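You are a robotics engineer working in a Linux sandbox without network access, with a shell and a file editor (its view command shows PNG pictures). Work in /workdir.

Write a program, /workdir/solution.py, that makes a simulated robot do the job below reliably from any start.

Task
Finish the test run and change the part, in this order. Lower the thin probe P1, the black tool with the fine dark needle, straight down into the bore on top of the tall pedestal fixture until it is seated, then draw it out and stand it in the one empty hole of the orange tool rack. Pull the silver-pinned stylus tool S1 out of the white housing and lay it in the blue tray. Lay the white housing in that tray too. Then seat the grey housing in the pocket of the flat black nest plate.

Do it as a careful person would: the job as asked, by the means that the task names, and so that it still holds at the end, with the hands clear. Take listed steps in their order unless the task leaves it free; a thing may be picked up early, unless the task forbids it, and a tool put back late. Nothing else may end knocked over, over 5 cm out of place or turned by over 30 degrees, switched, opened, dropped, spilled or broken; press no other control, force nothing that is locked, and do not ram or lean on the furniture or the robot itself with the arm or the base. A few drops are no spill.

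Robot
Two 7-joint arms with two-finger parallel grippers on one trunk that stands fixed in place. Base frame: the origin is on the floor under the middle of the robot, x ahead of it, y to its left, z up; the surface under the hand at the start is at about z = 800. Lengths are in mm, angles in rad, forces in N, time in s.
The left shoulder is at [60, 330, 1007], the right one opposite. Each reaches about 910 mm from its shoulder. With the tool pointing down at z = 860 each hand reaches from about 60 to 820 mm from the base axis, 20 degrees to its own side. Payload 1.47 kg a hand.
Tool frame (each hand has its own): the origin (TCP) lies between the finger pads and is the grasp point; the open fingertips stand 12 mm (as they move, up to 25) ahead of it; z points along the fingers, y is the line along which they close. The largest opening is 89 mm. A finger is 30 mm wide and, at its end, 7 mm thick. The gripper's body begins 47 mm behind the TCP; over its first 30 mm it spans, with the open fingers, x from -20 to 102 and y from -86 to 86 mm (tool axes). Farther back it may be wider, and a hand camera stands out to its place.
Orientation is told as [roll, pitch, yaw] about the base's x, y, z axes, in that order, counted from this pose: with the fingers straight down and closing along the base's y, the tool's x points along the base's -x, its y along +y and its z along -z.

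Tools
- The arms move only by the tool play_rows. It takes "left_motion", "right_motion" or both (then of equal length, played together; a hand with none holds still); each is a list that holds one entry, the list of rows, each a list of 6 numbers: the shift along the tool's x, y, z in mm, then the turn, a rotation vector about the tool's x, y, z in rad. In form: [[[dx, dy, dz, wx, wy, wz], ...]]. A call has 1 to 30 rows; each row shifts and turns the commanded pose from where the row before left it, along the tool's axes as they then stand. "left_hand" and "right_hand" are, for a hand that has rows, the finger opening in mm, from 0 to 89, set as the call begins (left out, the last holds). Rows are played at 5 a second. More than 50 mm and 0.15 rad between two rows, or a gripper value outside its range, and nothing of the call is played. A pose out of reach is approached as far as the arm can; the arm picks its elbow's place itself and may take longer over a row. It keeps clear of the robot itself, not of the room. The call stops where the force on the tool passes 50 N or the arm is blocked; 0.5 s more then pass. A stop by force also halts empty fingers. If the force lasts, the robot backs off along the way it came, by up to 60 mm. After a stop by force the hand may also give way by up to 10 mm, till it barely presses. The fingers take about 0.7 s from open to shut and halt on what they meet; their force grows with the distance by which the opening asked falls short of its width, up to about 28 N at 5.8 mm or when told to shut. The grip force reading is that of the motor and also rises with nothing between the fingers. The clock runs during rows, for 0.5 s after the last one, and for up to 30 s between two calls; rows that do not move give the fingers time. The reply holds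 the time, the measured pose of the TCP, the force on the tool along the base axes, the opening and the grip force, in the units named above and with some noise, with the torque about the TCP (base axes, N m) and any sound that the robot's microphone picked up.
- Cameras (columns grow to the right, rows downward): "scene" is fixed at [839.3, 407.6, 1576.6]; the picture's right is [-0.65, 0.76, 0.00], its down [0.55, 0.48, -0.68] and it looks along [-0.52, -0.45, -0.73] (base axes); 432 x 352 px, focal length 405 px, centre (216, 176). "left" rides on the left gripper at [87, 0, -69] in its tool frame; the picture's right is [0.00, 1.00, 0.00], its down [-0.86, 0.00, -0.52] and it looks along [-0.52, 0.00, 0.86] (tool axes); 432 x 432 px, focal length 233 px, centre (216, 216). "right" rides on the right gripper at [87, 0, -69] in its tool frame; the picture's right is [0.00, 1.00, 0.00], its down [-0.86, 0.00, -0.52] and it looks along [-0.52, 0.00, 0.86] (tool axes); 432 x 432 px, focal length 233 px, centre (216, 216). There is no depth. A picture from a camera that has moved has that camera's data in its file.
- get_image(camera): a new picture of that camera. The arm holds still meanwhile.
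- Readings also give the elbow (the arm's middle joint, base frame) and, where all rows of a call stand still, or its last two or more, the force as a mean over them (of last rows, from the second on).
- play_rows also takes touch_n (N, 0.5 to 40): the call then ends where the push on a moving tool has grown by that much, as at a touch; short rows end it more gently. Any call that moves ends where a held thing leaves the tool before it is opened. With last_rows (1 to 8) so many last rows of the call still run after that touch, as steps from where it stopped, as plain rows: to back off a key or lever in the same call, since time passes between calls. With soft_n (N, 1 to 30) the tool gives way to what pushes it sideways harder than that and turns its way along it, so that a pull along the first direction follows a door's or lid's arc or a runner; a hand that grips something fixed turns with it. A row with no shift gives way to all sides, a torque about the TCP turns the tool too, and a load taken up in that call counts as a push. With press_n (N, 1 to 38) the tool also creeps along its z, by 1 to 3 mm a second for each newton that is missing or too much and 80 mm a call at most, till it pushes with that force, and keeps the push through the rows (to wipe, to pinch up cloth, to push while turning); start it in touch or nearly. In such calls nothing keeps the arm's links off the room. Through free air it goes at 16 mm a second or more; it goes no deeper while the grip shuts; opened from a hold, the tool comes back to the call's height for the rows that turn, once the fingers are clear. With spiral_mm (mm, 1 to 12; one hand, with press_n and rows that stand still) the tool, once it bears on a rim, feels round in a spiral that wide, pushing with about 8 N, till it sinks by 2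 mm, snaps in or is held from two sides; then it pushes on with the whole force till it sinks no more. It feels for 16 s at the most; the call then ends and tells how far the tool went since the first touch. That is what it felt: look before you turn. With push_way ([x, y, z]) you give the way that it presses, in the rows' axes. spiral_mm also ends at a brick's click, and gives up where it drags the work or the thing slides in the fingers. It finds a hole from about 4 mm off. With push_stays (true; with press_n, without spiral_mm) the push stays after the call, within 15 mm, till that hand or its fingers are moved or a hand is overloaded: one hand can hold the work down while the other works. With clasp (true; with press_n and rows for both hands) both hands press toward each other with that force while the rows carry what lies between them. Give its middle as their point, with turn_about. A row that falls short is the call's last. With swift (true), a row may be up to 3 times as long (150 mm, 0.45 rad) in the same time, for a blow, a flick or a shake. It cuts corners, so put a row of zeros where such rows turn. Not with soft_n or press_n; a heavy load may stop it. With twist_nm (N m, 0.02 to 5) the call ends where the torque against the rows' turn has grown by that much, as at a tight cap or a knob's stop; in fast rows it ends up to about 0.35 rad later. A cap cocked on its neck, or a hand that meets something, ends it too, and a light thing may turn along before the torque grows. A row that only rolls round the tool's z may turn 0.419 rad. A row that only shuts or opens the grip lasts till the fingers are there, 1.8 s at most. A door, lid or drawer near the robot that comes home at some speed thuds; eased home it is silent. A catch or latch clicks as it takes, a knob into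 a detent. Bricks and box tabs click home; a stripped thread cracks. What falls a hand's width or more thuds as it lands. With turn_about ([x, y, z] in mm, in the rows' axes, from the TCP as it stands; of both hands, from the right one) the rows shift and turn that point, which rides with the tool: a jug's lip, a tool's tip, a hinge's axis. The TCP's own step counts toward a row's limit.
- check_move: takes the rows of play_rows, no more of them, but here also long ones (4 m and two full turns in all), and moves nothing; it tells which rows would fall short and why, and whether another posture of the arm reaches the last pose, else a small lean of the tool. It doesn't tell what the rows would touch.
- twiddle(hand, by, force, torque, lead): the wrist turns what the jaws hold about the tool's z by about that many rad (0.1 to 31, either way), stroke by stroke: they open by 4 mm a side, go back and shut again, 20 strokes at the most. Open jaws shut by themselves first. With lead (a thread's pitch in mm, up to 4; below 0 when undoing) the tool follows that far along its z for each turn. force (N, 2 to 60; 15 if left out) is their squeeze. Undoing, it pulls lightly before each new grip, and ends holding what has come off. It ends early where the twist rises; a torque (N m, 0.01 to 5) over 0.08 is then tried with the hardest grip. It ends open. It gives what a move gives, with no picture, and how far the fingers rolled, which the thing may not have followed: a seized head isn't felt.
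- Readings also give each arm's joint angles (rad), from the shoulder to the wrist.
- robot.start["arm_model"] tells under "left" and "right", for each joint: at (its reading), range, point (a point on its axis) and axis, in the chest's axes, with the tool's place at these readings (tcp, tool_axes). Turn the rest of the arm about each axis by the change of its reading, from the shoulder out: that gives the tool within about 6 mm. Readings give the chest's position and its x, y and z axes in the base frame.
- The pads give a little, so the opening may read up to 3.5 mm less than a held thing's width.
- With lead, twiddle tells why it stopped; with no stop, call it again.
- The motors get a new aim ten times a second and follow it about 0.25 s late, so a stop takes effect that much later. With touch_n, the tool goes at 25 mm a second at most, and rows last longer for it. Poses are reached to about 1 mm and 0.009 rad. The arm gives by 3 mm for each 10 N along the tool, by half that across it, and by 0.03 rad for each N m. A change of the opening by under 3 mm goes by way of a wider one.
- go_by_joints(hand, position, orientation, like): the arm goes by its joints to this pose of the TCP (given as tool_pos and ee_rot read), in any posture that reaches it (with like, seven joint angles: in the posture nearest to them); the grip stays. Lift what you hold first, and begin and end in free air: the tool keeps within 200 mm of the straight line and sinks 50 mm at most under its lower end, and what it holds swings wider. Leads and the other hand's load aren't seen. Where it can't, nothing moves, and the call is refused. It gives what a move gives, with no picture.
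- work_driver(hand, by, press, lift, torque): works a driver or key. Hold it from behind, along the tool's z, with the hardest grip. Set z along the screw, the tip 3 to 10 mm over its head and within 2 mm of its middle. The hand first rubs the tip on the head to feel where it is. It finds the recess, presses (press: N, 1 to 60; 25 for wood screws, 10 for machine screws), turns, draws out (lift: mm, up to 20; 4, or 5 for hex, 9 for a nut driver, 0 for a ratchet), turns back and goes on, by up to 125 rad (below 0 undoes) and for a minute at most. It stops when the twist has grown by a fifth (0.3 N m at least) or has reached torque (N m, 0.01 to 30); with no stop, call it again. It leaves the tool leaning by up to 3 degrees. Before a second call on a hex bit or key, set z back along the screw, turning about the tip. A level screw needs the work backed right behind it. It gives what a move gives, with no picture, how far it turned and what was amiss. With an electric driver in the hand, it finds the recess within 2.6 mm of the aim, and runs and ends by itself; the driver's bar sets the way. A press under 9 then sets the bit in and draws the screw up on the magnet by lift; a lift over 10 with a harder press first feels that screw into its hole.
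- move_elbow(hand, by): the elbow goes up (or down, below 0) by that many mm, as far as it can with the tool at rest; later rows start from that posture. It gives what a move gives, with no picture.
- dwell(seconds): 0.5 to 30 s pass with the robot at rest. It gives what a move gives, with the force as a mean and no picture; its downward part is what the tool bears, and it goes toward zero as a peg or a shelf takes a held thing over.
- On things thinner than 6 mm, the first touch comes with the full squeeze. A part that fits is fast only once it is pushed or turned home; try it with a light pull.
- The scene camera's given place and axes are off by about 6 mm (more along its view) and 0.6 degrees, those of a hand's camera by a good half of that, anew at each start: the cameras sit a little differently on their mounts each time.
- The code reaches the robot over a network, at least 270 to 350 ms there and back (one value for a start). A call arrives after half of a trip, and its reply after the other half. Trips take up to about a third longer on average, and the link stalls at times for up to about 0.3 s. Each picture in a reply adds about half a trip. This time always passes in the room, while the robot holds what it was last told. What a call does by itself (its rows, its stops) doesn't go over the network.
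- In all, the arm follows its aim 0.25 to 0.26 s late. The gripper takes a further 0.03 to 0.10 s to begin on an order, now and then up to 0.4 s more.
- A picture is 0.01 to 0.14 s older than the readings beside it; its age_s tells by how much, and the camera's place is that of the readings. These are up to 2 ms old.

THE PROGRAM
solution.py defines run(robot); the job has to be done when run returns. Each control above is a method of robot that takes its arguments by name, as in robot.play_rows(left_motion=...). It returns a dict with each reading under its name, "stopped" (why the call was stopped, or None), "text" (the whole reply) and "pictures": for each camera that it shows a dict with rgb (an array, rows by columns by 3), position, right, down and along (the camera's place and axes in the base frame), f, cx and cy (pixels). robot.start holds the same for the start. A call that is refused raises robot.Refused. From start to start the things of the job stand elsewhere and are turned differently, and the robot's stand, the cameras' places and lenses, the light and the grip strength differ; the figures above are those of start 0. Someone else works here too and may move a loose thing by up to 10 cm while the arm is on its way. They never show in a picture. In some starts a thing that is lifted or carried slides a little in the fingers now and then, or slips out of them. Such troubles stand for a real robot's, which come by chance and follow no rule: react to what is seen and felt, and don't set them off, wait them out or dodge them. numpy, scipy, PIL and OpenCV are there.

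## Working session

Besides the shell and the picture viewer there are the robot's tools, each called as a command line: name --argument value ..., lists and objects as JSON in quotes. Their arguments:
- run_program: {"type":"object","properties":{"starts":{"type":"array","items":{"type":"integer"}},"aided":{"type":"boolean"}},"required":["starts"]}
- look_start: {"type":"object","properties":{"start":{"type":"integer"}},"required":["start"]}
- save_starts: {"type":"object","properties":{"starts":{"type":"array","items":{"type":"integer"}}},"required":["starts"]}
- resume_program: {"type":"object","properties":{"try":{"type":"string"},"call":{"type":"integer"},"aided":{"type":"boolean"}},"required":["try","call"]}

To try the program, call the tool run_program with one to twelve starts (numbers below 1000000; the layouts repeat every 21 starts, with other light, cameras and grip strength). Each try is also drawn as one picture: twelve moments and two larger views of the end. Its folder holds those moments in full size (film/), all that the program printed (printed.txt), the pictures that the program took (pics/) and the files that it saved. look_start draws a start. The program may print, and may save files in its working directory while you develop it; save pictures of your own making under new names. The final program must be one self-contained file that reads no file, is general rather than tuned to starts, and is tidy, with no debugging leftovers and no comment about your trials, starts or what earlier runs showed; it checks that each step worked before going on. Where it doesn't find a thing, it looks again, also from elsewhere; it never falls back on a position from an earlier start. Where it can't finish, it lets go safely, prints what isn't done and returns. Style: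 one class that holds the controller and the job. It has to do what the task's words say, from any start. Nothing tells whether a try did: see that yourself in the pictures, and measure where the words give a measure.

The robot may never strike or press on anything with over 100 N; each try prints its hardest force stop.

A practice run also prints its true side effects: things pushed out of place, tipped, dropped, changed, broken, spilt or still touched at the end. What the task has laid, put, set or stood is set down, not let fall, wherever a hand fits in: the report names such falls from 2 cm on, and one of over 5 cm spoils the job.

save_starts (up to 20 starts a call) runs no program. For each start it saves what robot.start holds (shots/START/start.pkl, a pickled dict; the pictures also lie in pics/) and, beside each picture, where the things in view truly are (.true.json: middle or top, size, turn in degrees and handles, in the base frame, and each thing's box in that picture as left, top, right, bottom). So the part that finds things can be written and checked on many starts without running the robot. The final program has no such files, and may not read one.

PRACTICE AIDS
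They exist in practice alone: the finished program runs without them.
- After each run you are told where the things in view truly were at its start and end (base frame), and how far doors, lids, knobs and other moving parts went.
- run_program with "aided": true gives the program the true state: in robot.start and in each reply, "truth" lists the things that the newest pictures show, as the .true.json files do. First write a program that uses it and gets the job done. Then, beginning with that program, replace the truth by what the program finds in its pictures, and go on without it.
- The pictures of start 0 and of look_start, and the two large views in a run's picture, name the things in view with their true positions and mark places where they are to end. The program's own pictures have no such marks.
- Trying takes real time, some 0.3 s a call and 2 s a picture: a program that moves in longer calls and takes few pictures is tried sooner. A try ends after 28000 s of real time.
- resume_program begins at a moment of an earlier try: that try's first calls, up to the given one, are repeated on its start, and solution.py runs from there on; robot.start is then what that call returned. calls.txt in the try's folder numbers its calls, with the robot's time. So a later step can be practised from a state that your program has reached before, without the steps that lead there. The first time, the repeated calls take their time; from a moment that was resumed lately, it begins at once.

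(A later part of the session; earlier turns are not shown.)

```bash
cd /workdir && ls src dev runs | head -150 && cat build.sh && wc -l src/* && cat src/00_head.py src/10_motion.py
```

```text
dev:
a.png
a1.py
a2.py
b.png
base.py
calib.py
data.pkl
ed.py
exp_head.py
kin.py
m_left0.png
m_left1.png
m_right0.png
m_right1.png
m_scene0.png
m_scene1.png
mont.py
off.py
rv.py
s.sh
show.py
src_v1
sum.py
t1.py
t10.py
t11.py
t2.py
t3.py
t4.py
t5.py
t6.py
t7.py
t8.py
t9.py
truth.py
v.png
v2.png
vis.py
wrap.py

runs:
003_start0
004_start0
005_start0
006_start0
007_start4
008_start5
009_start5
010_start2
011_start1
011_start19
012_start1
012_start19
013_start19
014_start19
015_start0
015_start10
015_start13
015_start17
015_start19
015_start20
015_start3
015_start6
015_start7
015_start8
016_start0
016_start1
016_start3
017_start0
017_start3
018_start3
019_start3
020_start3
021_start3
022_start0
022_start1
022_start2
022_start4
023_start10
023_start17
023_start4
023_start5
023_start6
023_start7
023_start8
023_start9
024_start7
025_start8
026_start8
027_start9
028_start7
029_start11
029_start12
029_start13
029_start7
029_start8
029_start9

src:
00_head.py
10_motion.py
30_vision.py
40_find.py
50_handle.py
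60_job.py
#!/bin/sh
cd /workdir; cat src/*.py > solution.py
[ "$1" = final ] || cat dev/wrap.py >> solution.py
python -m pyflakes solution.py 2>/dev/null; python -c "import solution" && wc -l solution.py
  241 src/00_head.py
  214 src/10_motion.py
  143 src/30_vision.py
  136 src/40_find.py
  159 src/50_handle.py
  239 src/60_job.py
 1132 total
"""Finish the test run with probe P1, clear the nest plate and seat the grey housing.

Poses are 4x4 matrices in the base frame; lengths are in mm and angles in degrees.
The frame of the probe and of the stylus lies between the two side cones, with z along the pin
and y along the cones. Every other thing's frame lies in the middle of its underside, with x
along it and z up. A grasp is the pose of a thing in the frame of the hand that holds it.
"""
from collections import namedtuple
from contextlib import suppress
from itertools import product
from types import SimpleNamespace

import cv2
import numpy as np
from numpy.linalg import inv, norm
from scipy import ndimage
from scipy.optimize import least_squares, minimize
from scipy.spatial.transform import Rotation


def shift(x=0.0, y=0.0, z=0.0):
    pose = np.eye(4)
    pose[:3, 3] = x, y, z
    return pose


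def spin(rotation_vector):
    pose = np.eye(4)
    pose[:3, :3] = cv2.Rodrigues(np.array(rotation_vector, float))[0]
    return pose


def turn(axis, degrees):
    return spin(np.eye(3)["xyz".index(axis)] * np.radians(degrees))


def about(point, rotation):
    return shift(*point) @ rotation @ shift(*np.negative(point))


def nudge(values):
    """The pose for three shifts followed by three small turns."""
    return shift(*values[:3]) @ spin(np.radians(values[3:6]))


def twist(pose):
    return Rotation.from_matrix(pose[:3, :3]).as_rotvec()


def apply(pose, points):
    return np.asarray(points, float) @ pose[:3, :3].T + pose[:3, 3]


def heading(vector):
    return np.degrees(np.arctan2(vector[1], vector[0]))


def apart(a, b):
    return norm(a[:3, 3] - b[:3, 3])


def askew(a, b):
    return np.degrees(norm(twist(inv(a) @ b)))


def standing(pose):
    """Whether a tool in this pose stands with its pin down."""
    return pose[2, 2] < -0.9


def between(a, b, step=45.0, long_way=False):
    """Hand poses from a to b: the lean changes directly, the heading the short or the long way round."""
    def split(pose):
        axis = np.cross([0, 0, -1], pose[:3, 2])
        lean = axis * np.arctan2(norm(axis), -pose[2, 2]) / max(norm(axis), 1e-9)
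        return np.r_[pose[:3, 3], lean, heading(apply(spin(-lean), -pose[:3, 0]))]

    start = split(a)
    change = split(b) - start
    change[6] = (change[6] + 180) % 360 - 180
    if long_way:
        change[6] -= np.copysign(360, change[6])
    count = int(max(norm(change[:3]) / step, (np.degrees(norm(change[3:6])) + abs(change[6])) / 8)) + 1
    return [shift(*v[:3]) @ spin(v[3:6]) @ turn("z", v[6]) @ turn("y", 180)
            for v in np.linspace(start, start + change, count + 1)[1:]]


def best(matches):
    return max(matches, key=lambda match: match[0], default=(0.0, None))


def climb(score, steps):
    """The values near zero with the highest score, sought with these first steps."""
    simplex = np.vstack([np.zeros(len(steps)), np.diag(steps)])
    options = {"initial_simplex": simplex, "xatol": 0.03, "fatol": 0.01}
    return minimize(lambda values: -score(values), simplex[0], method="Nelder-Mead", options=options).x


def box(*spans):
    """The corners of a box; a single number spans both ways from zero."""
    return np.array(list(product(*[(-s, s) if np.isscalar(s) else s for s in spans])), float)


def fill(parts, spacing=8.0):
    """A cloud of points that fills these boxes."""
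    grids = [np.meshgrid(*[np.linspace(low, high, int((high - low) / spacing) + 2)
                           for low, high in zip(part.min(0), part.max(0))]) for part in parts]
    return np.vstack([np.reshape(grid, (3, -1)).T for grid in grids])


def lowest(parts, pose):
    return apply(pose, np.vstack(parts))[:, 2].min()


def tool_head(length, half_block, cone_span, half_shoulder):
    """The convex parts of a tool's black head: block, cones, shoulder and neck."""
    return [np.vstack([box(10, half_block - 3, length), box(7, half_block, length)]),
            np.vstack([box(2.5, half_block, 2.5), box(0.3, cone_span / 2, 0.3)]),
            box(9, half_shoulder, (3, 7.5)),
            box(NECK / 2, NECK / 2, (7.5, 20))]


def fingertip(opening):
    """How far the fingertips stand ahead of the TCP."""
    return np.sqrt(55 ** 2 - (opening / 2 - 9) ** 2) - 30


def hand_parts(opening):
    """The boxes that make up a hand: palm, body, camera and the two fingers with their links."""
    parts = [box(28, 52, (-75, -47)), box((-56, 38), 52, (-150, -75)), box((70, 112), 14, (-100, -62))]
    for side, (wide, thick, back, front) in product(
            (-1, 1), ((15, 7, 11, 0), (15, 14, 42, 11), (12, 30, 56, 42), (12, 48, 85, 56))):
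        across = side * (opening / 2 + np.array([0, thick]))
        parts.append(box(wide, across, fingertip(opening) - np.array([back, front])))
    return parts


def camera_pose(picture):
    pose = shift(*picture["position"])
    pose[:3, :3] = np.transpose([picture["right"], picture["down"], picture["along"]])
    return pose


def project(view, points):
    seen = (np.asarray(points) - view.pose[:3, 3]) @ view.pose[:3, :3]
    return view.focal * seen[..., :2] / np.maximum(seen[..., 2:], 1) + view.centre


def sample(image, pixels):
    return ndimage.map_coordinates(image, [pixels[..., 1], pixels[..., 0]], order=1)


def silhouette(view, parts, pose):
    """The pixels covered by those convex parts that lie wholly before the camera."""
    mask = np.zeros(view.size, np.uint8)
    for part in parts:
        if apply(inv(view.pose) @ pose, part)[:, 2].min() > 10:
            pixels = np.round(project(view, apply(pose, part))).astype(np.int32)
            cv2.fillConvexPoly(mask, cv2.convexHull(pixels), 1)
    return mask


def outline(view, parts, pose):
    """Points of a thing along its outline in a view, and the outline's outward normals there."""
    points, normals = [], []
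    for part in parts:
        pixels = project(view, apply(pose, part))
        hull = cv2.convexHull(pixels.astype(np.float32), returnPoints=False).ravel()
        for a, b in zip(hull, np.roll(hull, -1)):
            edge = pixels[b] - pixels[a]
            count = min(int(norm(edge) / 1.5), 60)
            points.append(part[a] + np.outer((np.arange(count) + 0.5) / max(count, 1), part[b] - part[a]))
            normals.append(np.tile([edge[1], -edge[0]], (count, 1)) / max(norm(edge), 1))
    points, normals = np.vstack(points), np.vstack(normals)
    outer = sample(silhouette(view, parts, pose), project(view, apply(pose, points)) + 1.7 * normals) == 0
    return points[outer], normals[outer]


def blur(image, width):
    return cv2.GaussianBlur(image.astype(np.float32), (0, 0), width)


HANDS = ("right", "left")
OTHER = {"right": "left", "left": "right"}
SIDE = {"right": -1, "left": 1}
MOUNT = shift(86.7, 0, -69.1) @ turn("y", -31.1) @ turn("z", 90)
STILL = [0.0] * 6
WIDE_OPEN = 88
ATTEMPTS = 10

TABLE = 800.0
FREE_AIR = 900.0
CARRYING_GAP = 20.0
NECK, HEAD = 12.7, 20.0
PIN_TIP = {"probe": 55.0, "stylus": 57.5}
CONE_SPAN = {"probe": 41.2, "stylus": 39.2}
BORE = np.array([0.0, 0.0, 82.0])
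RACK_TOP, RACK_HOLES = 40.0, (-54.0, 0.0, 54.0)
TRAY_FLOOR, POCKET_FLOOR, NEST_TOP = 3.5, 7.0, 9.0
POCKET = (32.0, 21.0)
HOUSING_DECK, HOUSING_TOP = 12.6, 14.5
HOUSING_HOLE = np.array([16.0, 5.0, HOUSING_TOP - 1])
HOUSINGS = ("white housing", "grey housing")
BLACK_THINGS = ("probe", "stylus", "pedestal", "nest", "rack tools", "key fixture")

# How far over the mouth of each hole a tool's cones are when it stands in that hole.
SEATS = {"probe": {"pedestal": 22.0, "rack": 20.0}, "stylus": {"white housing": 46.0}}

SHAPES = {
    "probe": tool_head((-9, 3), 14.5, CONE_SPAN["probe"], 14) + [box(1, 1, (20, PIN_TIP["probe"]))],
    "stylus": tool_head((-10.7, 4.3), 13.4, CONE_SPAN["stylus"], 8.7) + [box(2, 2, (20, PIN_TIP["stylus"]))],
    "pedestal": [box(30, 29, (0, 5)), box(14, 14, (5, 44)), box(9, 9, (44, BORE[2]))],
    "rack": [box(83.5, 29.5, (0, 4)), box(80, 12.5, (4, RACK_TOP))],
    "tray": [box(85, 35, (0, TRAY_FLOOR)), box((-85, -81), 35, (0, 14)), box((81, 85), 35, (0, 14)),
             box(85, (-35, -31), (0, 14)), box(85, (31, 35), (0, 14))],
    "nest": [box(36, 26, (0, NEST_TOP))],
    "key fixture": [box(36.5, 26, (0, 10)), box(37, 26, (10, 20)), box(32, 14, (20, 82))],
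    "white housing": [box(31, 20, (0, HOUSING_TOP))],
    "grey housing": [box(31, 20, (0, HOUSING_TOP))],
}

# How a thing shows in a picture: the parts that stand out and the tone in which they do, the step
# of that tone at their outline, its least value inside, and the quality that counts as a match.
Look = namedtuple("Look", "parts tone step inside match")
LOOKS = {
    "probe": Look(SHAPES["probe"][:-1], "black", 0.25, 0.44, 0.52),
    "stylus": Look(SHAPES["stylus"][:-1], "black", 0.25, 0.44, 0.52),
    "pedestal": Look(SHAPES["pedestal"][:-1], "dark", 0.2, 0.2, 0.55),
    "nest": Look(SHAPES["nest"], "dark", 0.2, -np.inf, 0.7),
    "key fixture": Look(SHAPES["key fixture"][:1], "dark", 0.2, -np.inf, 0.6),
    "rack": Look(SHAPES["rack"], "orange", 0.2, 0.25, 0.6),
    "tray": Look([box(84, 34, (0, 14))], "blue", 0.08, 0.08, 0.75),
    "white housing": Look([box(31, 20, (HOUSING_TOP,))], "light", 0.12, 1.2, 0.75),
    "grey housing": Look([box(31, 20, (HOUSING_TOP,))], "light", 0.06, 0.8, 0.78),
}
SURE_MATCH = 0.78

# A way to take a thing: the hand, the grasp, the opening before and the opening asked for
# when gripping, and the width of the thing between the fingers.
Grip = namedtuple("Grip", "hand grasp opening squeeze width")
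HEAD_GRIP = Grip("left", shift(z=17) @ turn("y", 12) @ turn("z", 90), 42, 0, HEAD)


class Job:
    """The controller of the two arms, and the job. A part of the job that fails raises RuntimeError."""

    def __init__(self, robot):
        self.robot = robot
        self.state = dict(robot.start)
        self.arms = robot.start["arm_model"]
        self.chest = shift(*robot.start["chest position"])
        self.shoulder = {hand: apply(self.chest, self.arms[hand]["point"][0]) for hand in HANDS}
        self.mount_error = {hand: np.eye(4) for hand in HANDS}
        self.camera_offset = {
            hand: shift(*(self.tool(hand) - camera_pose(robot.start["pictures"][hand]) @ inv(MOUNT))[:3, 3])
            for hand in HANDS}
        self.shapes = dict(SHAPES)
        self.holes = {"pedestal": BORE, "white housing": HOUSING_HOLE}
        self.things = {}
        self.held = {}
        self.lost = {}
        self.parked = set()
        self.failed_grips = []
        self.clicked = False

    # ---- The arms' geometry

    def tool(self, hand):
        rotation = Rotation.from_euler("xyz", self.state[hand + "_ee_rot"]).as_rotvec()
        return shift(*self.state[hand + "_tool_pos"]) @ spin(rotation) @ turn("y", 180)

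    def hand_and_load(self, hand):
        parts, load = hand_parts(self.state[hand + "_width"]), self.held.get(hand)
        return parts + [apply(load.grasp, part) for part in SHAPES[load.name]] if load else parts

    def stretch(self, hand, pose):
        """The distance from the shoulder to the wrist with the hand in this pose."""
        arm = apply(pose, (0, 0, -247)) - self.shoulder[hand]
        return np.hypot(norm(np.cross(arm, pose[:3, 2])) - 76, arm @ pose[:3, 2])

    def forward(self, hand, angles):
        arm, pose = self.arms[hand], self.chest
        for point, axis, angle in zip(arm["point"], arm["axis"], angles - arm["at"]):
            pose = pose @ about(point, spin(np.multiply(axis, angle)))
        tcp = shift(*arm["tcp"])
        tcp[:3, :3] = np.transpose(arm["tool_axes"])
        return pose @ tcp

    def posture(self, hand, pose):
        """Joint angles, with the elbow up, that reach a pose with some room to spare; else None."""
        if not 185 < self.stretch(hand, pose) < 636:
            return None

        def misfit(angles):
            error = inv(self.forward(hand, angles)) @ pose
            return np.r_[error[:3, 3], 300 * twist(error), 3 * (angles - seed)[[2, 4]]]

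        azimuth = np.radians(heading(apply(pose, (0, 0, -247)) - self.shoulder[hand]))
        seed = np.array([-SIDE[hand] * np.clip(azimuth, -2, 2), 0.2, 0.2, 1.7, 0, 1.2, 0])
        seed[6] = -SIDE[hand] * np.radians(heading((inv(self.forward(hand, seed)) @ pose)[:3, 0]))
        low, high = np.transpose(self.arms[hand]["range"]) + [[0.12], [-0.12]]
        bounds = np.append(low[:6], -7), np.append(high[:6], 7)
        found = least_squares(misfit, seed, bounds=bounds, max_nfev=40, ftol=0.01)
        angles = np.append(found.x[:6], (found.x[6] + np.pi) % (2 * np.pi) - np.pi)
        return angles if norm(found.fun[:6]) < 2 and low[6] < angles[6] < high[6] else None

    def raised(self, hand, pose, level=FREE_AIR):
        """The pose lifted till hand and load are over a level, and drawn in as far as the reach asks."""
        pose = shift(z=max(0, level - lowest(self.hand_and_load(hand), pose))) @ pose
        inward = (self.shoulder[hand] - pose[:3, 3])[:2] / 200
        for _ in range(50):
            if self.stretch(hand, pose) > 634:
                pose = shift(*inward) @ pose
        return pose

    def clearance(self, parts, pose, ignored=()):
        """The least distance from these parts to the known things."""
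        cloud, least = apply(pose, fill(parts)), np.inf
        for name in set(self.things) - set(ignored):
            local = apply(inv(self.things[name]), cloud)
            for part in self.shapes[name]:
                least = min(least, norm(local - local.clip(part.min(0), part.max(0)), axis=1).min())
        return least

    def lift_needed(self, cloud):
        """How far these points must rise (or may sink) to pass over the table and the things on it."""
        floor = np.where(np.abs(cloud[:, 1]) < 440, TABLE, FREE_AIR)
        for name, pose in self.things.items():
            corners = apply(pose, np.vstack(self.shapes[name]))
            beside = (cloud - cloud.clip(corners.min(0), corners.max(0)))[:, :2]
            floor = np.maximum(floor, corners[:, 2].max() * (norm(beside, axis=1) < CARRYING_GAP))
        return (floor + CARRYING_GAP - cloud[:, 2]).max()

    def low_route(self, hand, poses):
        """A route through these poses that keeps the load low, so that it cannot fall far."""
        cloud, poses = fill(self.hand_and_load(hand)), [self.tool(hand)] + poses
        least = np.array([pose[2, 3] + self.lift_needed(apply(pose, cloud)) for pose in poses])
        least = ndimage.maximum_filter1d(least, 3)
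        least[[0, -1]] = np.maximum(least[[0, -1]], (poses[0][2, 3], poses[-1][2, 3]))
        route = poses[:1]
        for index, pose in enumerate(poses):
            height = (least - 20 * np.abs(np.arange(len(poses)) - index)).max()
            route += between(route[-1], shift(z=height - pose[2, 3]) @ pose, 30)
        return route[1:]

    def aim(self, hand, target, distance, lean, swing=0, roll=0, up=12, side=0):
        """The hand's pose for a look at a point. The line of sight leans from the vertical and swings
        from the arm's direction, the hand rolls about it, and the point shows up and aside in the picture."""
        azimuth = heading(target - self.shoulder[hand]) + swing
        return (shift(*target) @ turn("z", azimuth) @ turn("y", 180 - lean) @ turn("z", swing + roll - 90)
                @ shift(z=-distance) @ turn("x", -up) @ turn("y", side) @ inv(MOUNT))

    # ---- Moving

    def read(self, reply):
        """Take in a reply's readings, and notice when a held thing has gone."""
        self.state.update(reply)
        self.clicked |= "click" in reply["text"]
        for hand, load in list(self.held.items()):
            if self.state[hand + "_width"] < load.squeeze + 0.7:
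                self.lost[load.name] = self.tool(hand) @ self.held.pop(hand).grasp
                raise RuntimeError(f"the {load.name} slipped out of the fingers")

    def rows(self, hand, poses):
        steps = [inv(a) @ b for a, b in zip([self.tool(hand)] + poses, poses)]
        return [np.r_[step[:3, 3], twist(step)].round(5).tolist() for step in steps]

    def play(self, hand, rows, **options):
        """Play rows; False if a touch that was asked for ended them."""
        for first in range(0, len(rows), 30):
            self.read(self.robot.play_rows(**{hand + "_motion": [rows[first:first + 30]]}, **options))
            if self.state["stopped"] and "touch_n" in options:
                return False
            if self.state["stopped"]:
                raise RuntimeError(self.state["stopped"])
        return True

    def line(self, hand, goal, step=30.0, **options):
        return self.play(hand, self.rows(hand, between(self.tool(hand), goal, step)), **options)

    def move_by(self, hand, vector, step, **options):
        return self.line(hand, shift(*vector) @ self.tool(hand), step, **options)

    def settle(self, hand, goal, tolerance=0.7, point=(0, 0, 0)):
        """Work off the arm's error at a point of the hand; False if it touches something."""
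        for gain in (0.8, 0.6, 0.5, 0.5, 0.5):
            error = apply(goal, point) - apply(self.tool(hand), point)
            if norm(error) < tolerance:
                break
            if not self.move_by(hand, gain * error, 1.5, touch_n=4):
                return False
        return True

    def sink(self, hand, start, drops, point=(0, 0, 0), step=1.0):
        """Go down from a pose in short calls that keep a point of the hand plumb; False at a touch."""
        for drop in drops:
            error = apply(start, point) - apply(self.tool(hand), point)
            if not self.move_by(hand, (*error[:2] / 2, -drop), step, touch_n=3):
                return False
        return True

    def fingers(self, hand, opening):
        self.read(self.robot.play_rows(**{hand + "_motion": [[STILL]], hand + "_hand": float(opening)}))

    def glide(self, hand, goal):
        """Go straight to a place over the goal, if the arm can."""
        for long_way in (False, True):
            if hand in self.held:
                poses = self.low_route(hand, between(self.tool(hand), goal, 20, long_way))
            else:
                poses = between(self.tool(hand), self.raised(hand, goal), 35, long_way)
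            sketch = self.rows(hand, poses[::-(len(poses) // 30 + 1)][::-1])
            if self.robot.check_move(**{hand + "_motion": [sketch]})["text"].startswith("every"):
                return self.play(hand, self.rows(hand, poses))
        return False

    def swing(self, hand, goal):
        """Go by the joints to a place over the goal, if the arm can; such a move may sag on its way."""
        goal = self.raised(hand, goal, FREE_AIR + 45)
        angles = self.posture(hand, goal)
        if angles is None:
            return False
        self.rise(hand, FREE_AIR + 45)
        orientation = Rotation.from_rotvec(twist(goal @ turn("y", 180))).as_euler("xyz")
        try:
            self.read(self.robot.go_by_joints(hand=hand, position=goal[:3, 3].tolist(),
                                              orientation=orientation.tolist(), like=angles.tolist()))
        except self.robot.Refused:
            return False
        return apart(self.tool(hand), goal) < 15

    def rise(self, hand, level=FREE_AIR):
        goal = self.raised(hand, self.tool(hand), level)
        if apart(self.tool(hand), goal) > 4:
            self.line(hand, goal, 20)

    def travel(self, hand, goal, opening=None, company=False):
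        """Go to a pose by way of free air. The other hand is parked first, unless it keeps company."""
        if not company:
            self.park(OTHER[hand])
        self.parked.discard(hand)
        if hand not in self.held:
            self.rise(hand)
            if opening is not None and abs(self.state[hand + "_width"] - opening) > 2:
                self.fingers(hand, opening)
        near = apart(self.tool(hand), goal) < 80 and askew(self.tool(hand), goal) < 25
        ways = (self.glide, self.swing) if near or hand in self.held else (self.swing, self.glide)
        if not any(way(hand, goal) for way in ways):
            raise RuntimeError(f"the {hand} arm finds no way")
        self.play(hand, self.rows(hand, between(self.tool(hand), goal, 20)) + [STILL])

    def park(self, hand):
        if hand not in self.parked:
            self.travel(hand, shift(340, SIDE[hand] * 430, 1080) @ turn("x", 180), company=True)
            self.parked.add(hand)
```

```bash
cd /workdir && cat src/30_vision.py src/40_find.py
```

```text
    # ---- Seeing

    def look(self, hand):
        """A picture of this hand's camera, as tones relative to the table's colour."""
        picture = self.robot.get_image(camera=hand)["pictures"][hand]
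        view = SimpleNamespace(
            hand=hand, size=picture["rgb"].shape[:2], focal=picture["f"],
            centre=np.array([picture["cx"], picture["cy"]]) - 0.5,
            pose=self.camera_offset[hand] @ camera_pose(picture) @ self.mount_error[hand])
        own_hand = silhouette(view, self.hand_and_load(hand), self.tool(hand))
        view.clear = 1 - cv2.dilate(own_hand, np.ones((9, 9)))
        colours = picture["rgb"].astype(np.float32) + 4
        colours /= np.median(colours[view.clear > 0], axis=0)
        red, green, blue = np.moveaxis(colours, 2, 0)
        view.tones = {"light": colours.mean(2), "dark": 1 - colours.max(2), "orange": red - blue, "blue": blue - red,
                      "black": np.log(1.1 / (0.1 + colours.max(2) + 1.3 * np.abs(blue - red))),
                      "red": np.log(red / np.sqrt(green * blue))}
        return view

    def unhidden(self, name, view):
        """The pixels where neither the hand nor a known thing of like tone can be taken for this thing."""
        alike = next((group for group in (BLACK_THINGS, HOUSINGS) if name in group), ())
        clear = view.clear.copy()
        for other in set(alike) & set(self.things) - {name}:
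            clear[cv2.dilate(silhouette(view, self.shapes[other], self.things[other]), None) > 0] = 0
        return clear

    def fit(self, name, view, pose):
        """Slide and turn a thing on its level till its outline fits the view. Gives (quality, pose)."""
        parts, tone, step, least, _ = LOOKS[name]
        clear, image = self.unhidden(name, view), blur(view.tones[tone], 0.6)

        def moved(x, y, yaw):
            return shift(x, y) @ about(pose[:3, 3], turn("z", yaw)) @ pose

        def contrast(places, gap):
            pixels = project(view, places)
            return (sample(image, pixels - gap * normals) - sample(image, pixels + gap * normals)) / step

        for coarse in (True, False):
            points, normals = outline(view, parts, pose)
            seen = sample(clear, project(view, apply(pose, points)) + normals) > 0
            if seen.sum() < max(20, 0.5 * len(seen)):
                return 0.0, pose
            points, normals = points[seen], normals[seen]
            if coarse:
                slides, yaws = np.array(list(product(*[np.arange(-9, 10, 1.5)] * 2, [0]))), np.arange(-9, 10, 3)
                places = np.array([apply(moved(0, 0, yaw), points) + slides[:, None] for yaw in yaws])
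                scores = np.clip(contrast(places, 1.6), 0, 1).mean(2)
                yaw, slide = np.unravel_index(scores.argmax(), scores.shape)
                pose = moved(*slides[slide, :2], yaws[yaw])
        pose = moved(*climb(lambda values: np.arcsinh(contrast(apply(moved(*values), points), 1)).mean(), [1, 1, 2]))
        inside = image[silhouette(view, parts, pose) > 0]
        if not (inside.size and np.quantile(inside, 0.35) > least):
            return 0.0, pose
        quality = np.clip(contrast(apply(pose, points), 1.3), 0, 1).mean() * seen.mean() ** 0.25
        if name in PIN_TIP and not standing(pose):
            pin, pose = self.pin(view, pose) if pose[2, 2] < 0.5 else (0.6, pose)
            quality *= 0.65 + 0.35 * pin
        return quality, pose

    def pin(self, view, pose):
        """Turn a lying tool to its pin, which may be dark or shine. Gives (quality, pose)."""
        def strength(trial):
            left, *core, right = sample(image, project(view, apply(trial, lines)))
            return np.clip((np.abs(core - (left + right) / 2).max(0) - np.abs(left - right) / 2) / 0.1, 0, 1).mean()

        image = blur(view.tones["light"], 0.6)
        lines = [[(0, y, z) for z in range(25, 53)] for y in (-4.5, -0.8, 0, 0.8, 4.5)]
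        trials = {yaw: pose @ about((0, 0, 8), turn("x", yaw)) for yaw in range(-9, 10)}
        return best((strength(trial) - abs(yaw) / 100, trial) for yaw, trial in trials.items())

    def search(self, name, view, rest):
        """The likeliest poses of a thing in a view; rest gives its height and which side is up."""
        parts, tone, step, _, _ = LOOKS[name]
        cell = 2.5
        x, y = np.meshgrid(np.arange(160, 950, cell), np.clip(view.pose[1, 3], -150, 150) + np.arange(-400, 400, cell))
        level = apply(rest, parts[0])[:, 2].mean()
        pixels = project(view, np.dstack([x, y, np.full_like(x, level)]))
        plan = sample(blur(view.tones[tone], 0.7), pixels)
        edges = np.tanh(4 * (blur(plan, 0.6) - blur(plan, 2)) / step)
        edges *= cv2.erode(sample(self.unhidden(name, view), pixels), np.ones((3, 3)))
        half = int(np.abs(np.vstack(parts)).max() * 1.2 / cell) + 6
        above = SimpleNamespace(pose=shift(z=level - 1e5), focal=1e5 / cell, centre=half, size=(2 * half + 1,) * 2)
        yaws = np.arange(0, 360 if name in PIN_TIP else 180, 10)
        scores = []
        for yaw in yaws:
            shape = silhouette(above, parts, turn("z", yaw) @ rest)
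            scores.append(cv2.filter2D(edges, -1, blur(shape, 0.6) - blur(shape, 2)))
        scores = np.dstack(scores)
        tops = (scores == ndimage.maximum_filter(scores, (15, 15, 13), mode="wrap")) & (scores > 1)
        peaks = sorted(zip(*np.nonzero(tops)), key=scores.item)[-14:]
        return [shift(x[peak[:2]], y[peak[:2]]) @ turn("z", yaws[peak[2]]) @ rest for peak in peaks]

    def spot(self, view, point, tone, radius, width, reach):
        """Find a level ring (or, with radius 0, a dot) within reach of a point. Gives (quality, middle)."""
        cell, half = 0.2, radius + 2.2 * width
        steps = np.arange(-round((reach + half) / cell), round((reach + half) / cell) + 1) * cell
        x, y = np.meshgrid(steps, steps)
        plan = sample(view.tones[tone], project(view, point + np.dstack([x, y, 0 * x])))
        margin = round(reach / cell)
        pattern = np.exp(-((np.hypot(x, y)[margin:-margin, margin:-margin] - radius) / width) ** 2)
        scores = cv2.matchTemplate(plan, pattern.astype(np.float32), cv2.TM_CCOEFF_NORMED)
        _, quality, _, place = cv2.minMaxLoc(scores)
        return quality, point + np.append((np.array(place) - margin) * cell, 0)

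    def mouth(self, fixture, view, point, reach):
        """Find the bore by its red ring, or the rack's hole as a dark dot. Gives (quality, middle)."""
        if fixture == "pedestal":
            return self.spot(view, point, "red", 5.2, 1.1, reach)
        return self.spot(view, point, "dark", 0, 2.2, reach)

    def needle(self, views, pose):
        """Correct the held probe's pose by its needle, as the holding hand and the other one see it."""
        images = [blur(view.tones["dark"], 0.7) for view in views]

        def moved(x, pitch, y, roll):
            return pose @ about((0, 0, 45), nudge([x, y, 0, roll, pitch, 0]))

        def ridge(trial, along, side=np.max):
            points, darker = apply(trial, np.outer(along, (0, 0, 1))), []
            for view, image in zip(views, images):
                aside = np.cross(trial[:3, 2], points[0] - view.pose[:3, 3])
                rows = sample(image, project(view, points + np.outer((0, -2.2, 2.2), aside / norm(aside))[:, None]))
                darker.append(rows[0] - side(rows[1:], axis=0))
            return np.array(darker)

        shaft = np.arange(36, PIN_TIP["probe"] - 2)
        across = max(product(np.arange(-4, 4.1, 0.8), (-4, 0, 4)),
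                     key=lambda values: ridge(moved(*values, 0, 0), shaft)[0].clip(0).sum())
        slid = max(product(range(-14, 15), range(-27, 28, 3)),
                   key=lambda values: ridge(moved(*across, *values), shaft)[1].clip(0).sum())
        pose = moved(*across, *slid)
        for along in (shaft, np.arange(31, PIN_TIP["probe"] - 2, 0.5)):
            pose = moved(*climb(lambda values: ridge(moved(*values), along, np.mean).mean(), [0.5, 2, 0.5, 2]))
            strength = np.median(ridge(pose, shaft), axis=1, keepdims=True)
            if strength.min() < 0.1:
                raise RuntimeError("the probe's needle is not seen")
            ahead = np.arange(38, 80, 0.25)
            present = (ridge(pose, ahead) / strength).clip(0, 1).mean(0) - 0.5
            pose = pose @ shift(z=ahead[present.cumsum().argmax()] - PIN_TIP["probe"])
        return pose

    # ---- Finding things

    def overlook(self, point, distance, lean=8):
        """A view of a point, by the hand that is at work or else by the other one."""
        for hand, more, roll in product(sorted(HANDS, key=self.parked.__contains__), (0, 17), (0, 80, -80, 140, -140)):
            pose = self.aim(hand, point, distance, lean + more, roll=roll)
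            pose = shift(z=max(0, FREE_AIR - lowest(self.hand_and_load(hand), pose))) @ pose
            if self.posture(hand, pose) is not None:
                with suppress(RuntimeError):
                    self.travel(hand, pose, WIDE_OPEN)
                    return self.look(hand)
        raise RuntimeError("no hand gets a view of the place")

    def survey(self, ahead=0, aside=170):
        """Views of the near and the far half of the bench, on both sides."""
        views = []
        for hand in HANDS:
            for pose in (shift(440 + ahead, SIDE[hand] * aside, 1140) @ turn("y", 195),
                         shift(520 - ahead, SIDE[hand] * aside, 1110) @ turn("z", 180) @ turn("y", 211)):
                self.travel(hand, pose, WIDE_OPEN)
                views.append(self.look(hand))
        return views

    def calibrate(self, hand):
        """Learn how a hand's camera sits on its mount, by seeing the bore's ring from several sides."""
        bore, sightings = apply(self.things["pedestal"], BORE), []
        for sight in ((190, 15, 0, 0, 10, 0), (180, 40, 30, 100, 0, 0), (250, 35, 0, 50, 28, 25),
                      (180, 35, 0, 0, 5, 0), (250, 35, 0, -50, 28, -25), (180, 40, -30, -100, 0, 0)):
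            with suppress(RuntimeError):
                self.travel(hand, self.raised(hand, self.aim(hand, bore, *sight)), WIDE_OPEN)
                view = self.look(hand)
                quality, middle = self.mouth("pedestal", view, bore, 22)
                if quality > 0.5:
                    bore = bore if sightings else middle
                    sightings.append((view, project(view, middle)))

        def misfit(values):
            errors = [project(view, apply(view.pose @ inv(view.pose @ nudge(values[3:])), values[:3])) - pixel
                      for view, pixel in sightings]
            return np.r_[np.ravel(errors) / 0.15, (values[2] - bore[2]) / 0.5, values[3:6] / 3, values[6:] / 0.35]

        found = least_squares(misfit, np.r_[bore, np.zeros(6)])
        if len(sightings) < 4 or np.abs(found.fun).max() > 7:
            raise RuntimeError(f"the {hand} camera is not calibrated")
        self.mount_error[hand] = self.mount_error[hand] @ nudge(found.x[3:])
        self.things["pedestal"][:2, 3] = found.x[:2]
        return nudge(found.x[3:])

    def ground(self, name, point):
        """How far over the table the floor is on which a loose thing rests at this point."""
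        for holder, size, floor in (("tray", (80, 30), TRAY_FLOOR), ("nest", (30, 20), POCKET_FLOOR)):
            if holder != name and holder in self.things:
                if (np.abs(apply(inv(self.things[holder]), point)[:2]) < size).all():
                    return floor
        return 0.0

    def candidates(self, name, views):
        """What may be this thing in the views, as (quality, pose, view), the best first."""
        rests = [shift(z=TABLE)]
        if name in PIN_TIP:
            rests = [shift(z=TABLE + HEAD / 2) @ turn("y", 90), shift(z=TABLE - lowest(SHAPES[name], np.eye(4)))]
        found = [(*self.fit(name, view, shift(z=self.ground(name, seed[:3, 3])) @ seed), view)
                 for view, rest in product(views, rests) for seed in self.search(name, view, rest)]
        kept = []
        for match in sorted(found, key=lambda match: -match[0]):
            if match[0] > 0.45 and all(apart(match[1], better[1]) > 25 for better in kept):
                kept.append(match)
        return kept

    def note(self, name, pose, view):
        """Remember where a thing is, with the side of a housing's hole and the rack's empty hole."""
        def darkness(point):
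            return sample(blur(view.tones["dark"], 1.2), project(view, apply(pose, [point])))[0]

        if name in HOUSINGS and darkness(HOUSING_HOLE * (-1, -1, 1)) > darkness(HOUSING_HOLE) + 0.15:
            pose = pose @ turn("z", 180)
        if name == "rack":
            if "rack" not in self.things:
                empty = min(RACK_HOLES, key=lambda x: sum(darkness((x + aside, 0, 65)) for aside in (-9, 9)))
                self.holes["rack"] = np.array([empty, 0, RACK_TOP])
                self.shapes["rack tools"] = [box((x - 21, x + 21), 10, (RACK_TOP, 73))
                                             for x in RACK_HOLES if x != empty]
            self.things["rack tools"] = pose
        self.things[name] = pose
        self.lost.pop(name, None)

    def confirm(self, name, view):
        """Whether a view shows a thing where it is thought to be; its pose is then brought up to date."""
        quality, pose = self.fit(name, view, self.things[name])
        if quality > LOOKS[name].match:
            self.note(name, pose, view)
        return quality > LOOKS[name].match

    def stands_in(self, name, fixture, views):
        """Whether the views show a tool standing in a fixture's hole; its pose is then remembered."""
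        seat = self.things[fixture] @ shift(*self.holes[fixture]) @ shift(z=SEATS[name][fixture])
        matches = [self.fit(name, view, seat @ turn("z", yaw) @ turn("y", 180))
                   for view, yaw in product(views, range(0, 180, 18))]
        quality, pose = best(match for match in matches if apart(match[1], seat) < 7)
        if quality > LOOKS[name].match:
            self.note(name, pose, views[0])
        return quality > LOOKS[name].match

    def find(self, name):
        """Look for a thing round its last place, then all over the bench, and check it from close by."""
        if name in self.things:
            self.lost[name] = self.things.pop(name)
        rounds = [self.survey, lambda: self.survey(90, 300)]
        if name in self.lost:
            last = np.append(self.lost[name][:2, 3], TABLE)
            rounds.insert(0, lambda: [self.overlook(last, 330)])
            for fixture in SEATS.get(name, ()):
                hole = apply(self.where(fixture), self.holes[fixture])
                if norm((hole - last)[:2]) < 25 and self.stands_in(name, fixture, [self.overlook(hole, 220, 42)]):
                    return
        for views in rounds:
            matches = []
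            for _, guess, _ in self.candidates(name, views())[:3]:
                with suppress(RuntimeError):
                    if best(matches)[0] < SURE_MATCH:
                        matches += self.candidates(name, [self.overlook(guess[:3, 3], 200)])
            if best(matches)[0] > LOOKS[name].match:
                return self.note(name, *best(matches)[1:])
        raise RuntimeError(f"the {name} is not found")

    def where(self, name):
        if name not in self.things:
            self.find(name)
        return self.things[name]

    def clear_spot(self, cost=lambda spot: 0):
        """A point on the table, far from all things, that both hands reach."""
        spots = [shift(x, y, TABLE) for x, y in product(range(360, 580, 20), range(-120, 121, 20))]
        return max(spots, key=lambda spot: min(self.clearance([box(1, 1, (0, 1))], spot), 110)
                   - 0.15 * apart(spot, shift(500, 0, TABLE)) - cost(spot))
```

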